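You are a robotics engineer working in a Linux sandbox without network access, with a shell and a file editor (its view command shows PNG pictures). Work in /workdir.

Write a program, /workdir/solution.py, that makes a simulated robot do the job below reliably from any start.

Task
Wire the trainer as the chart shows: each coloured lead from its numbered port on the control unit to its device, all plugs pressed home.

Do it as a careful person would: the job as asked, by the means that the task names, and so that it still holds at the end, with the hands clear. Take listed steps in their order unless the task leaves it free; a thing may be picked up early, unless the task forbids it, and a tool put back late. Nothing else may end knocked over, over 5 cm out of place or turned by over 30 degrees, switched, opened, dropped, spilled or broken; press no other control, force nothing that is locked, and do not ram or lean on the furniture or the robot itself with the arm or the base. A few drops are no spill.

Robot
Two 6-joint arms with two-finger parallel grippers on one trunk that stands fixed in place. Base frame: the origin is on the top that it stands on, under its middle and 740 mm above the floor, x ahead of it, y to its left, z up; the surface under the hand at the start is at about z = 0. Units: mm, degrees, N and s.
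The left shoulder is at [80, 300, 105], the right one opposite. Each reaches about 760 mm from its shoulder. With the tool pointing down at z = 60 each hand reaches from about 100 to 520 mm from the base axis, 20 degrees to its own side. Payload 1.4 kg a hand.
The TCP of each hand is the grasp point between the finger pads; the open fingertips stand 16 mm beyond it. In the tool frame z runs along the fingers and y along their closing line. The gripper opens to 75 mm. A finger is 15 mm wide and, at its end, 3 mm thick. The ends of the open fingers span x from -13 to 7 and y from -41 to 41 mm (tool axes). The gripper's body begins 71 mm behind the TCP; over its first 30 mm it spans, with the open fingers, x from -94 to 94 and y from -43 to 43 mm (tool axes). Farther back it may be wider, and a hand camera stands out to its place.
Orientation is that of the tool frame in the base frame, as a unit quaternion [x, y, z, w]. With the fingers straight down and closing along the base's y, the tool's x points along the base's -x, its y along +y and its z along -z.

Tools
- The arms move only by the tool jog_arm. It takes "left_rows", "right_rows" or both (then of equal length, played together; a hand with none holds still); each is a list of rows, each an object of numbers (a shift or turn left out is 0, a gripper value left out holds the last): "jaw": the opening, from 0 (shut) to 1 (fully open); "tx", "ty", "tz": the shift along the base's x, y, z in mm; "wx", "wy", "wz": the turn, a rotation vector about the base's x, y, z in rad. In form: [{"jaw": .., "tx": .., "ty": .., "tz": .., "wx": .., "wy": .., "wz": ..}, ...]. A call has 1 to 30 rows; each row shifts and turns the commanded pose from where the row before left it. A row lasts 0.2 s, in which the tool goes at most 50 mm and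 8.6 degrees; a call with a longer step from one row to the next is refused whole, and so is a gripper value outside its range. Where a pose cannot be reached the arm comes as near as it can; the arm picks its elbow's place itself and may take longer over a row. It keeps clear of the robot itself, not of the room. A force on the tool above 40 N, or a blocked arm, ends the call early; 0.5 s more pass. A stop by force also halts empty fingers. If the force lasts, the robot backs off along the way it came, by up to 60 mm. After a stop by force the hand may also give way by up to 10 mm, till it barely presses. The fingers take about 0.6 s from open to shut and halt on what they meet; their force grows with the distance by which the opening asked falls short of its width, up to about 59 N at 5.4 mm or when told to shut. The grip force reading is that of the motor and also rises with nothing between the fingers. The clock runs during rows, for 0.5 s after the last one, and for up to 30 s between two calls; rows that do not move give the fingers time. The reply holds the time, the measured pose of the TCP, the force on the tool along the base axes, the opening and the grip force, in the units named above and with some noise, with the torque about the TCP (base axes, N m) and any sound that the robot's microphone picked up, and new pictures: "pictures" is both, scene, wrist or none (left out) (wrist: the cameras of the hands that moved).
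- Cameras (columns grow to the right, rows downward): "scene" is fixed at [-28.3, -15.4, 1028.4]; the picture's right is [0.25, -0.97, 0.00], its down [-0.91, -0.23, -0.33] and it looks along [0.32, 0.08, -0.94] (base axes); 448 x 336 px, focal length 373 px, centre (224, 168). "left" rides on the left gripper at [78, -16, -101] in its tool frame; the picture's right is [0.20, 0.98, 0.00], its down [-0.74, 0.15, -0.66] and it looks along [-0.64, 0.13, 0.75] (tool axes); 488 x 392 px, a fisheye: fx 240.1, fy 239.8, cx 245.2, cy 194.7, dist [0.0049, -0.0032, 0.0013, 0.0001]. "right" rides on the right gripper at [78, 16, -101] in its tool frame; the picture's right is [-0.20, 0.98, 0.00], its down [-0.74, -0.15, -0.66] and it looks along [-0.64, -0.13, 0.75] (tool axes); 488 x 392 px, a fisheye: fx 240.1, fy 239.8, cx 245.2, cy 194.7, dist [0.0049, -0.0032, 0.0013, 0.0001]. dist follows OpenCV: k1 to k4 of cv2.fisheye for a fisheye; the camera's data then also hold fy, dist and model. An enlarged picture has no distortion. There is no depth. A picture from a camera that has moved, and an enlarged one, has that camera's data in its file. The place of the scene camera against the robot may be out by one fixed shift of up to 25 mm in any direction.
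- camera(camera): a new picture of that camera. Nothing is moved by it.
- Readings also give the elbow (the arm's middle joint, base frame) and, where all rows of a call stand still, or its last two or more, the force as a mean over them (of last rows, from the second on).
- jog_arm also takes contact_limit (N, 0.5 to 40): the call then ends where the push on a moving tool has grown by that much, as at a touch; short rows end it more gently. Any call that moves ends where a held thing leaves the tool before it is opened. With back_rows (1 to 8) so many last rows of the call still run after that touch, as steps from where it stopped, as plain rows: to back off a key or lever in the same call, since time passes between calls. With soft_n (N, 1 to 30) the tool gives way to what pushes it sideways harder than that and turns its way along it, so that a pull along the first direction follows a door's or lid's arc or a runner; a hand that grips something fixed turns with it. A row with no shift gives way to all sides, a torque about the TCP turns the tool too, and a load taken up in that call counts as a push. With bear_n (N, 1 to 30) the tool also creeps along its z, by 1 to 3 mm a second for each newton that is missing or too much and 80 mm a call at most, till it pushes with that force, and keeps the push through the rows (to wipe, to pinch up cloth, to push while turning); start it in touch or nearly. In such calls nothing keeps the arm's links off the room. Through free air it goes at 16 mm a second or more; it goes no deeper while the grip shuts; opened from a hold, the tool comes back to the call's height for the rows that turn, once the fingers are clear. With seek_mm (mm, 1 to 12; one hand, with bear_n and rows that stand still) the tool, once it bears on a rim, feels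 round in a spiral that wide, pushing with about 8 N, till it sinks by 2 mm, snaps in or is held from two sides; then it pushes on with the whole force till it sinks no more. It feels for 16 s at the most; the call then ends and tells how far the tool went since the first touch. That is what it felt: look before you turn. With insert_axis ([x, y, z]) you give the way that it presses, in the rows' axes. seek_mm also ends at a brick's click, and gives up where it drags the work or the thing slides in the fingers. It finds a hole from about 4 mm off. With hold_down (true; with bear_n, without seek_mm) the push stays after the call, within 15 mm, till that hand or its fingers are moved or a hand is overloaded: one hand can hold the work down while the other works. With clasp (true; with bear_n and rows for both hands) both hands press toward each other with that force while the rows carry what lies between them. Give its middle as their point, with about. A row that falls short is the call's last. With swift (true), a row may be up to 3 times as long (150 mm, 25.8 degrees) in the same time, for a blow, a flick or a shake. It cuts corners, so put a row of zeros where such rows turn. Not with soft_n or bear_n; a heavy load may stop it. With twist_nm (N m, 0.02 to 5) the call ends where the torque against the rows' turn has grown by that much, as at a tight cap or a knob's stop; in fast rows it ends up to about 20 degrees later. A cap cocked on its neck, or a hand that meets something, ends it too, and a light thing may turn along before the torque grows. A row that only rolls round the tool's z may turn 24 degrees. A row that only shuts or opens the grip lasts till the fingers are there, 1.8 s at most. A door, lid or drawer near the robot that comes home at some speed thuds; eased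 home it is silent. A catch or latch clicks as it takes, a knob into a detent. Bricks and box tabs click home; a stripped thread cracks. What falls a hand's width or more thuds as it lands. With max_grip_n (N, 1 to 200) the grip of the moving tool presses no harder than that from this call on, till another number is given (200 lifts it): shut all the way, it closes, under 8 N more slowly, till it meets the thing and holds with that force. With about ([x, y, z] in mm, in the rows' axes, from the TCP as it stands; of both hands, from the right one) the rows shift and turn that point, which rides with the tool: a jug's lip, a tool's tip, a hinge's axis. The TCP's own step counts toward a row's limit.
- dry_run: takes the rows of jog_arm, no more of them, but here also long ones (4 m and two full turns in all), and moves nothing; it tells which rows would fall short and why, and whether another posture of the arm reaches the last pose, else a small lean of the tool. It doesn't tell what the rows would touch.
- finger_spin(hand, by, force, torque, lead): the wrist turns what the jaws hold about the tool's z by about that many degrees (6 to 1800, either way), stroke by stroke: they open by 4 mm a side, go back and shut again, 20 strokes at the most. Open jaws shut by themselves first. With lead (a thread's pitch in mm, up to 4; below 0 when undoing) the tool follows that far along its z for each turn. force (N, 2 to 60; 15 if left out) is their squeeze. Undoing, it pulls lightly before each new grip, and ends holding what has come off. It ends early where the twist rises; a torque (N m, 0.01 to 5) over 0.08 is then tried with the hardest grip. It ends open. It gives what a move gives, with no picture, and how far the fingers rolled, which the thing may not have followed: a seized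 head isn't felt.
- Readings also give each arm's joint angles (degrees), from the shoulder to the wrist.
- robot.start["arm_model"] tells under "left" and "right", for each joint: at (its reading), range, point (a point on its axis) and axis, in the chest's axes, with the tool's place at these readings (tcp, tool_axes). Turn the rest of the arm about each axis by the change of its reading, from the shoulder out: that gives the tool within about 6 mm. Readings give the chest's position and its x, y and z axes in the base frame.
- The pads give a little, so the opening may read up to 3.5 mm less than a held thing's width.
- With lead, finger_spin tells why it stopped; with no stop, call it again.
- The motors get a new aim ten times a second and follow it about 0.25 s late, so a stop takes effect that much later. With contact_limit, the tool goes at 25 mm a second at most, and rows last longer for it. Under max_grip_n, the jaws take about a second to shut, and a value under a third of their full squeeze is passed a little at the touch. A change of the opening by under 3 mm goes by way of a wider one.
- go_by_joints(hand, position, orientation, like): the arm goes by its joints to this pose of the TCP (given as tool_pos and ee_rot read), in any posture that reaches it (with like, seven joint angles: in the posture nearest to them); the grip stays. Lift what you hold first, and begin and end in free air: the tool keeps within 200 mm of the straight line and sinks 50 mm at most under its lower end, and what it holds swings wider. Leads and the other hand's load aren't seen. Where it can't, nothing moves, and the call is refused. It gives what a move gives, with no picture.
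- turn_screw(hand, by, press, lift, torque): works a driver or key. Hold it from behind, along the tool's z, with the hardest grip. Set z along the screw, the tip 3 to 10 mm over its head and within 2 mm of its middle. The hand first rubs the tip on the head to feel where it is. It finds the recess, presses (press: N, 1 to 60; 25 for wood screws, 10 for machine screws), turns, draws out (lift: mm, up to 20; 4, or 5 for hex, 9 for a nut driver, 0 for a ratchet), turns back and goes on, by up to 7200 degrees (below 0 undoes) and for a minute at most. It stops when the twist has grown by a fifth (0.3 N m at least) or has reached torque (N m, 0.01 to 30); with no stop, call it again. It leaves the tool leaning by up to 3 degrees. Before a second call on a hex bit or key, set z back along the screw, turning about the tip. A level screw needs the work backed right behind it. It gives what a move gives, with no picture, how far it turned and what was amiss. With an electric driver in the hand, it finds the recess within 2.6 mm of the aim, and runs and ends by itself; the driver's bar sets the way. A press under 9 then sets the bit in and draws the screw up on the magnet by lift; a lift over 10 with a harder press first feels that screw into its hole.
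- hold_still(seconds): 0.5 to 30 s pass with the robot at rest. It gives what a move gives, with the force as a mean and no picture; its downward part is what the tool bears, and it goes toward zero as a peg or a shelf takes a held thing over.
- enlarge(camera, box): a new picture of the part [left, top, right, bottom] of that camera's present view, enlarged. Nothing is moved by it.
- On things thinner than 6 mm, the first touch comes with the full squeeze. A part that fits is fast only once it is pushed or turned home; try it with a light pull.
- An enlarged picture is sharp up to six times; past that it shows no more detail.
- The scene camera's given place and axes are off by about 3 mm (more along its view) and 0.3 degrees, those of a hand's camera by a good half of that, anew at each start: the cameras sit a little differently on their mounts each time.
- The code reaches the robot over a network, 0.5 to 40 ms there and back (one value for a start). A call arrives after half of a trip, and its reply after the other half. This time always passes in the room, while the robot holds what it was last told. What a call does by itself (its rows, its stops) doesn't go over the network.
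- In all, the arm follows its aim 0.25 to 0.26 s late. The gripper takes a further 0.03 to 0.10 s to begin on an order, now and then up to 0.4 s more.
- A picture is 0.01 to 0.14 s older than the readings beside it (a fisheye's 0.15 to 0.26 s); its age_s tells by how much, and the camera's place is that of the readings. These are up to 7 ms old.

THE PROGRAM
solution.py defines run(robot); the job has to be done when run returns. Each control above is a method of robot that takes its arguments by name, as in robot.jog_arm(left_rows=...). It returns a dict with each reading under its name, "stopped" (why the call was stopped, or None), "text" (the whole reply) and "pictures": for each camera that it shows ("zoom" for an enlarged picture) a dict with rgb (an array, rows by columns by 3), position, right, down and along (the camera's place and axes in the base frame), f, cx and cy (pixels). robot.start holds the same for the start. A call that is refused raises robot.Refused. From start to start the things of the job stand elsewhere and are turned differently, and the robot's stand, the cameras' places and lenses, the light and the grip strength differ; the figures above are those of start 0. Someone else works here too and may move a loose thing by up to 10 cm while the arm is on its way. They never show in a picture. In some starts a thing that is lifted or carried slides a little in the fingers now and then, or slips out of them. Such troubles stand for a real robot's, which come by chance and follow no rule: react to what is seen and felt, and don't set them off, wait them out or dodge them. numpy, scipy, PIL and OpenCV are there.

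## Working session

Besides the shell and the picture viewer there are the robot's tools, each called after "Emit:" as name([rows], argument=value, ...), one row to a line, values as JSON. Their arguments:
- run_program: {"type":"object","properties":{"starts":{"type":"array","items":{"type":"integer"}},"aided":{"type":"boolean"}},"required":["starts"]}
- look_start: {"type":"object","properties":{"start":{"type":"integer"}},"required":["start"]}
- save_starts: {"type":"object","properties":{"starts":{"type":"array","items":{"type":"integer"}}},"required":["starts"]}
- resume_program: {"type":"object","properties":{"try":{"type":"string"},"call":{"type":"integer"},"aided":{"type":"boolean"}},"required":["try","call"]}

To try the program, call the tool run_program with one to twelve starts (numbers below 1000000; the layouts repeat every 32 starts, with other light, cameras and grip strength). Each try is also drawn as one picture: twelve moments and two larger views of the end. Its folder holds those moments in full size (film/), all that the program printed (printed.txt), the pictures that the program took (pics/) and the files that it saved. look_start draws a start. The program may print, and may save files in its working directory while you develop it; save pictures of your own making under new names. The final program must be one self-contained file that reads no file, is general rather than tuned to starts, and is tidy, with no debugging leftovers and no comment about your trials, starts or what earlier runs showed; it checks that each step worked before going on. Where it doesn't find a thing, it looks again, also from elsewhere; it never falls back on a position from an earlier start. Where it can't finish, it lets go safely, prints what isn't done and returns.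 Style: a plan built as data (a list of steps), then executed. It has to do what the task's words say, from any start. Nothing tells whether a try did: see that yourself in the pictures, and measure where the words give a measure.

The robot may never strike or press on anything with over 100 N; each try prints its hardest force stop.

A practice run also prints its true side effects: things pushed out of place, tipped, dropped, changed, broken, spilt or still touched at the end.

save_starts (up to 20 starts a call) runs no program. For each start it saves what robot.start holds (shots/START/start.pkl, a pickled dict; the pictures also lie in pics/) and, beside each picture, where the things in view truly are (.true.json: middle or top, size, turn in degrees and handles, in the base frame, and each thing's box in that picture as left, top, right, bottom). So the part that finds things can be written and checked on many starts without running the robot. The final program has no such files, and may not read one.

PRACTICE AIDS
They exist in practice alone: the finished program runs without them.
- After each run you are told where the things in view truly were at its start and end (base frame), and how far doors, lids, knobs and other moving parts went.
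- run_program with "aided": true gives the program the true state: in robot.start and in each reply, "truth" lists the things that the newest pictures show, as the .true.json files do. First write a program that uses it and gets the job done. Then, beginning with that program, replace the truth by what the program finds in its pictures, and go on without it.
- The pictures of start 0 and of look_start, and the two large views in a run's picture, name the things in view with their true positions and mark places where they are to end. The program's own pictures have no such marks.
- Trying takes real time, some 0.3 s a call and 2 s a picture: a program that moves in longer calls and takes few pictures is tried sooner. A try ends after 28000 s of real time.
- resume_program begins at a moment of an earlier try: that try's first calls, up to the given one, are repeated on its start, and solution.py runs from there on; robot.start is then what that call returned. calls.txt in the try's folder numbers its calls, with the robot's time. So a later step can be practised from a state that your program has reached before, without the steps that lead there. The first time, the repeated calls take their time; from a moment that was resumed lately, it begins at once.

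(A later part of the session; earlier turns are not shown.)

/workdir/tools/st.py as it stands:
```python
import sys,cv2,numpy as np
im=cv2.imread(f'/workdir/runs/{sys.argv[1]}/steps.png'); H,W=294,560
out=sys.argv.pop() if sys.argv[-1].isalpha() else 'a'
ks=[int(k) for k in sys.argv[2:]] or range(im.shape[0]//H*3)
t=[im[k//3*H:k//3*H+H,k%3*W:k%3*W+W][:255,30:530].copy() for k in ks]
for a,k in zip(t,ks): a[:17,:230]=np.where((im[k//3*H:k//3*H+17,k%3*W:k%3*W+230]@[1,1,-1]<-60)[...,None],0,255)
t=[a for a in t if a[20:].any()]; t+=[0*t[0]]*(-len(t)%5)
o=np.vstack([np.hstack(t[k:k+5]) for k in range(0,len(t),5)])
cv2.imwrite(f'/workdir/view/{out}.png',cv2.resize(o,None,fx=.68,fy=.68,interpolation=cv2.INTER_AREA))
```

View /workdir/view/a.png

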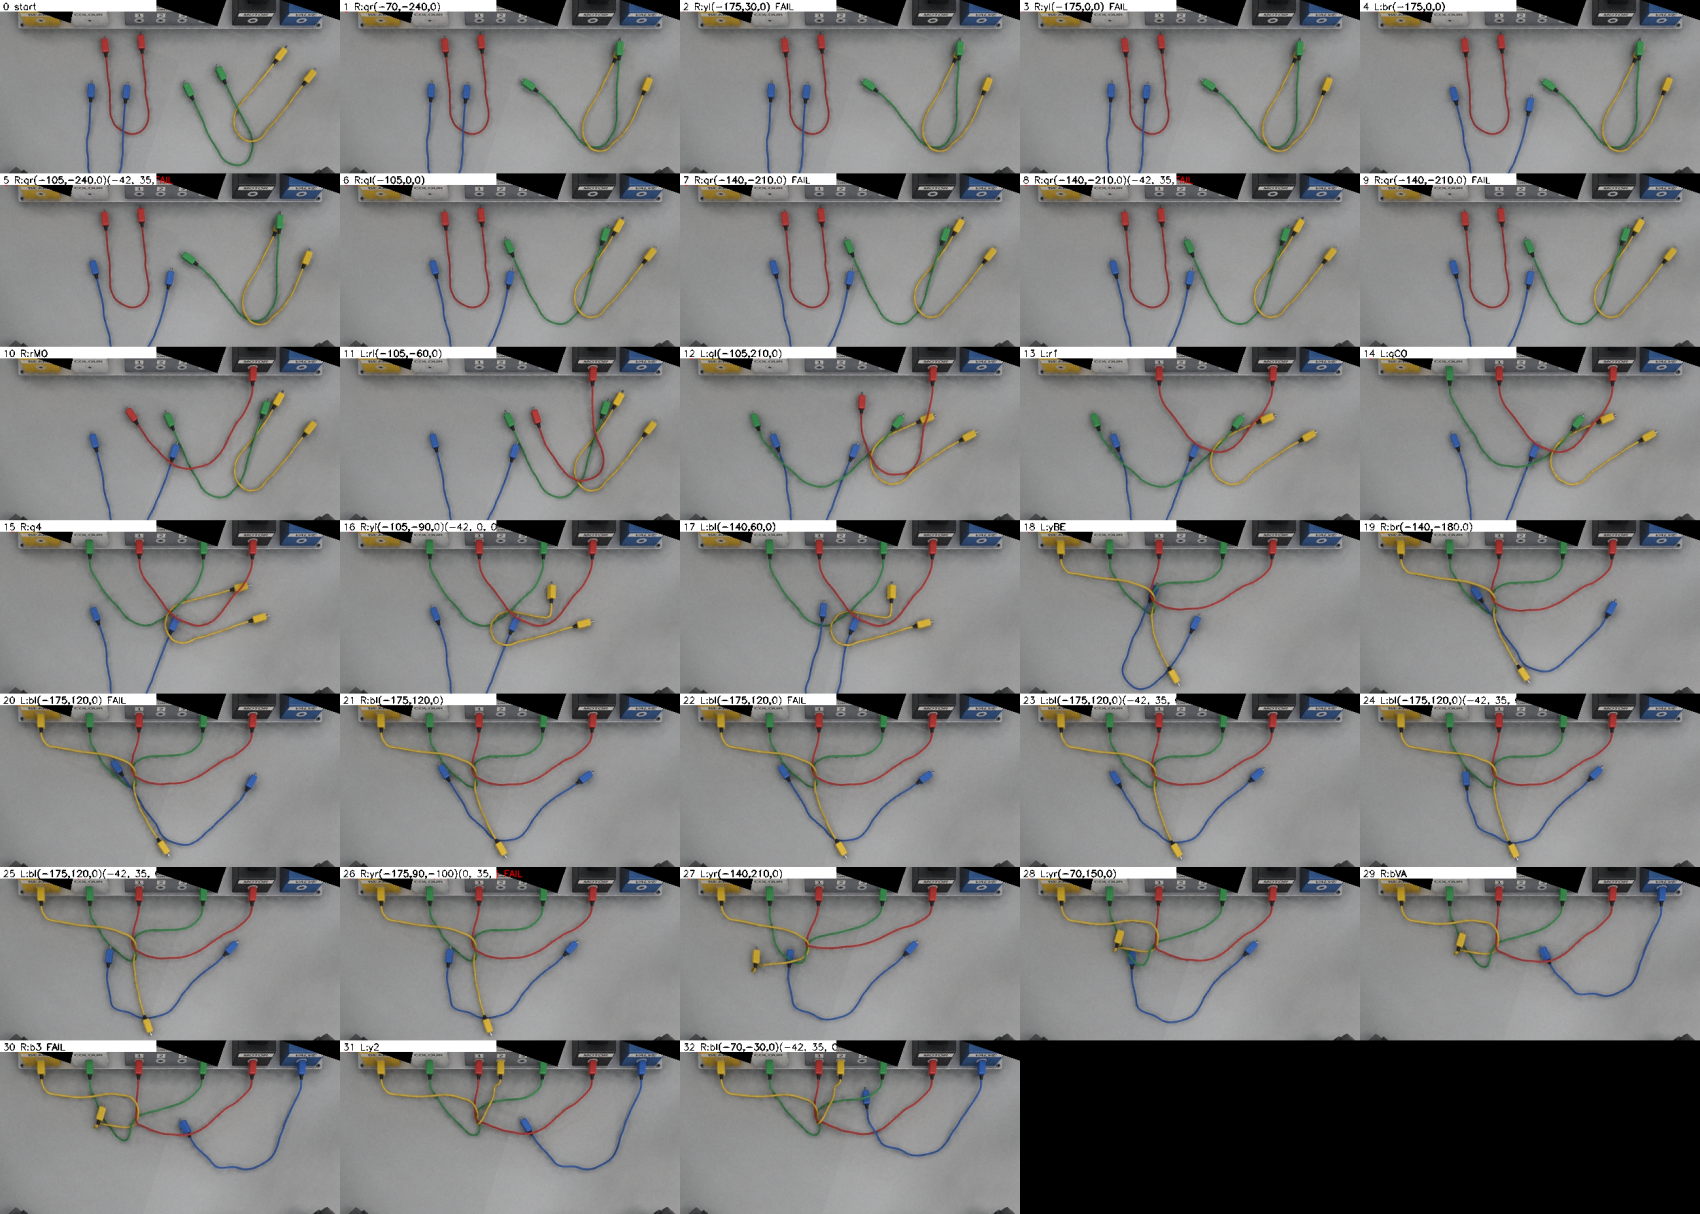

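View /workdir/view/b.png

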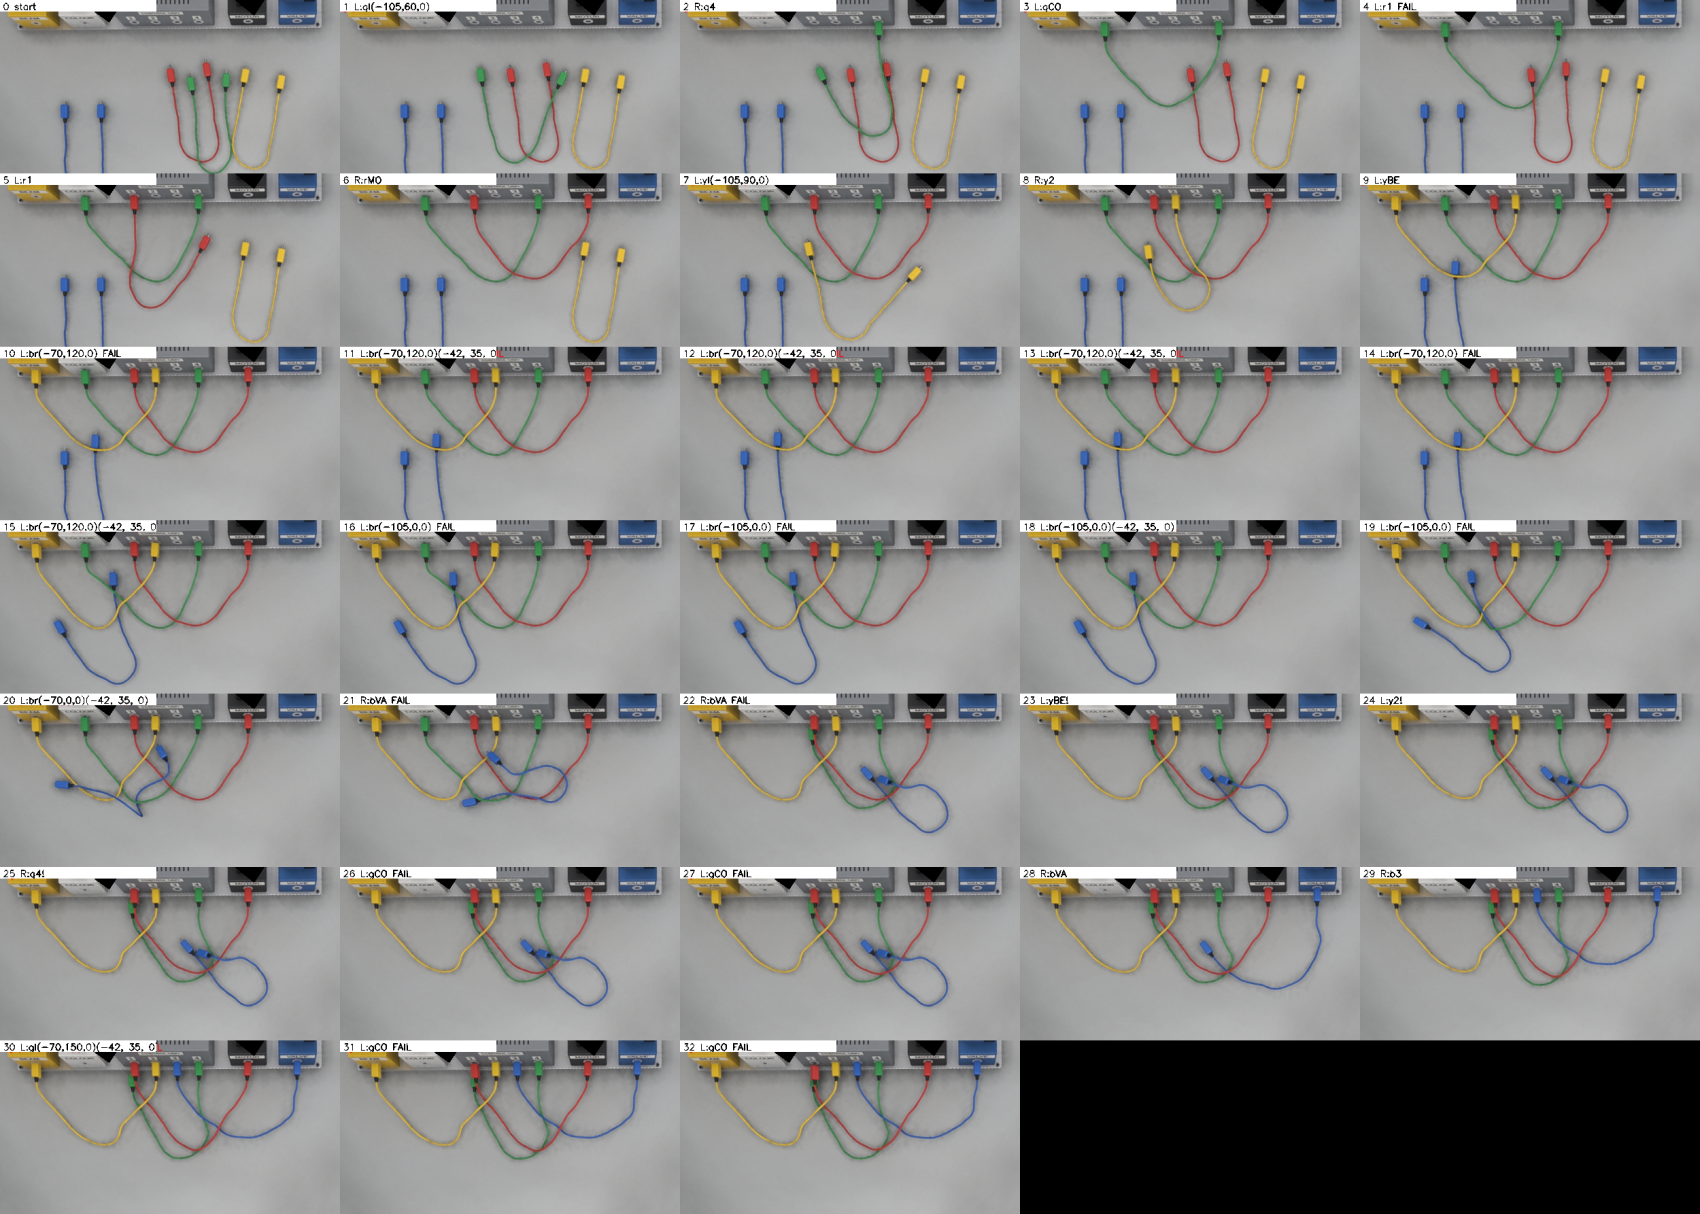

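View /workdir/view/c.png

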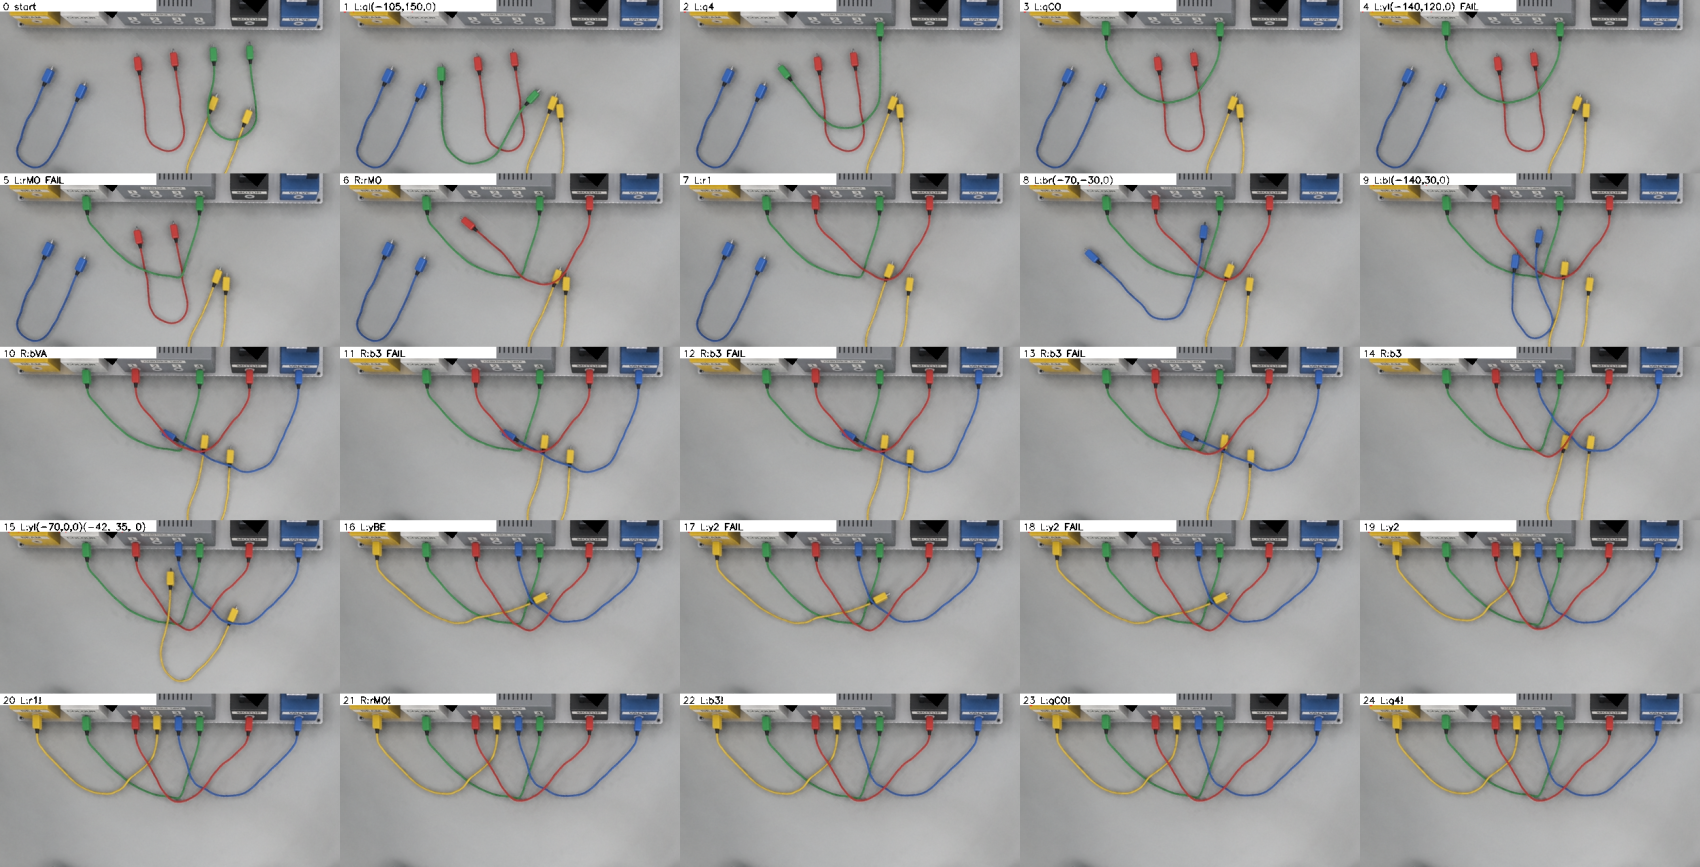

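View /workdir/view/d.png

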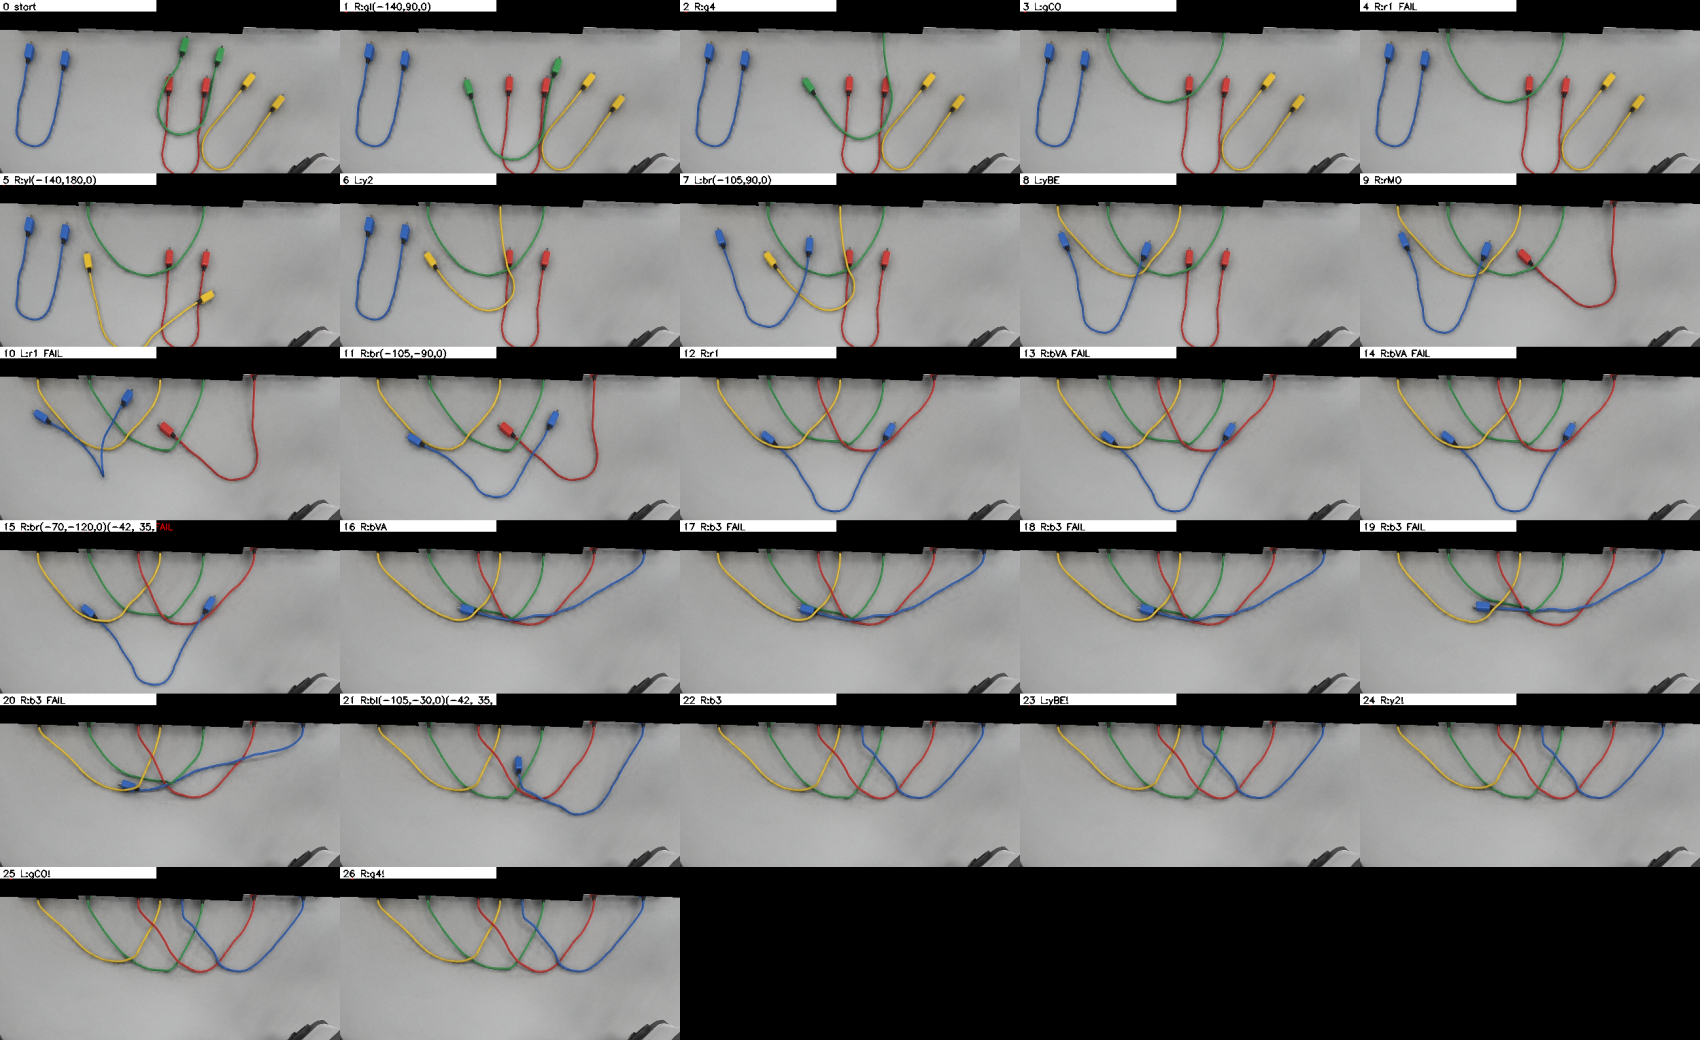

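```bash
cd /workdir && python3 tools/st.py 038_start24 a; python3 tools/st.py 038_start27 b; python3 tools/st.py 038_start30 c; python3 tools/st.py 038_start31 d
```

```text
(no output)
```

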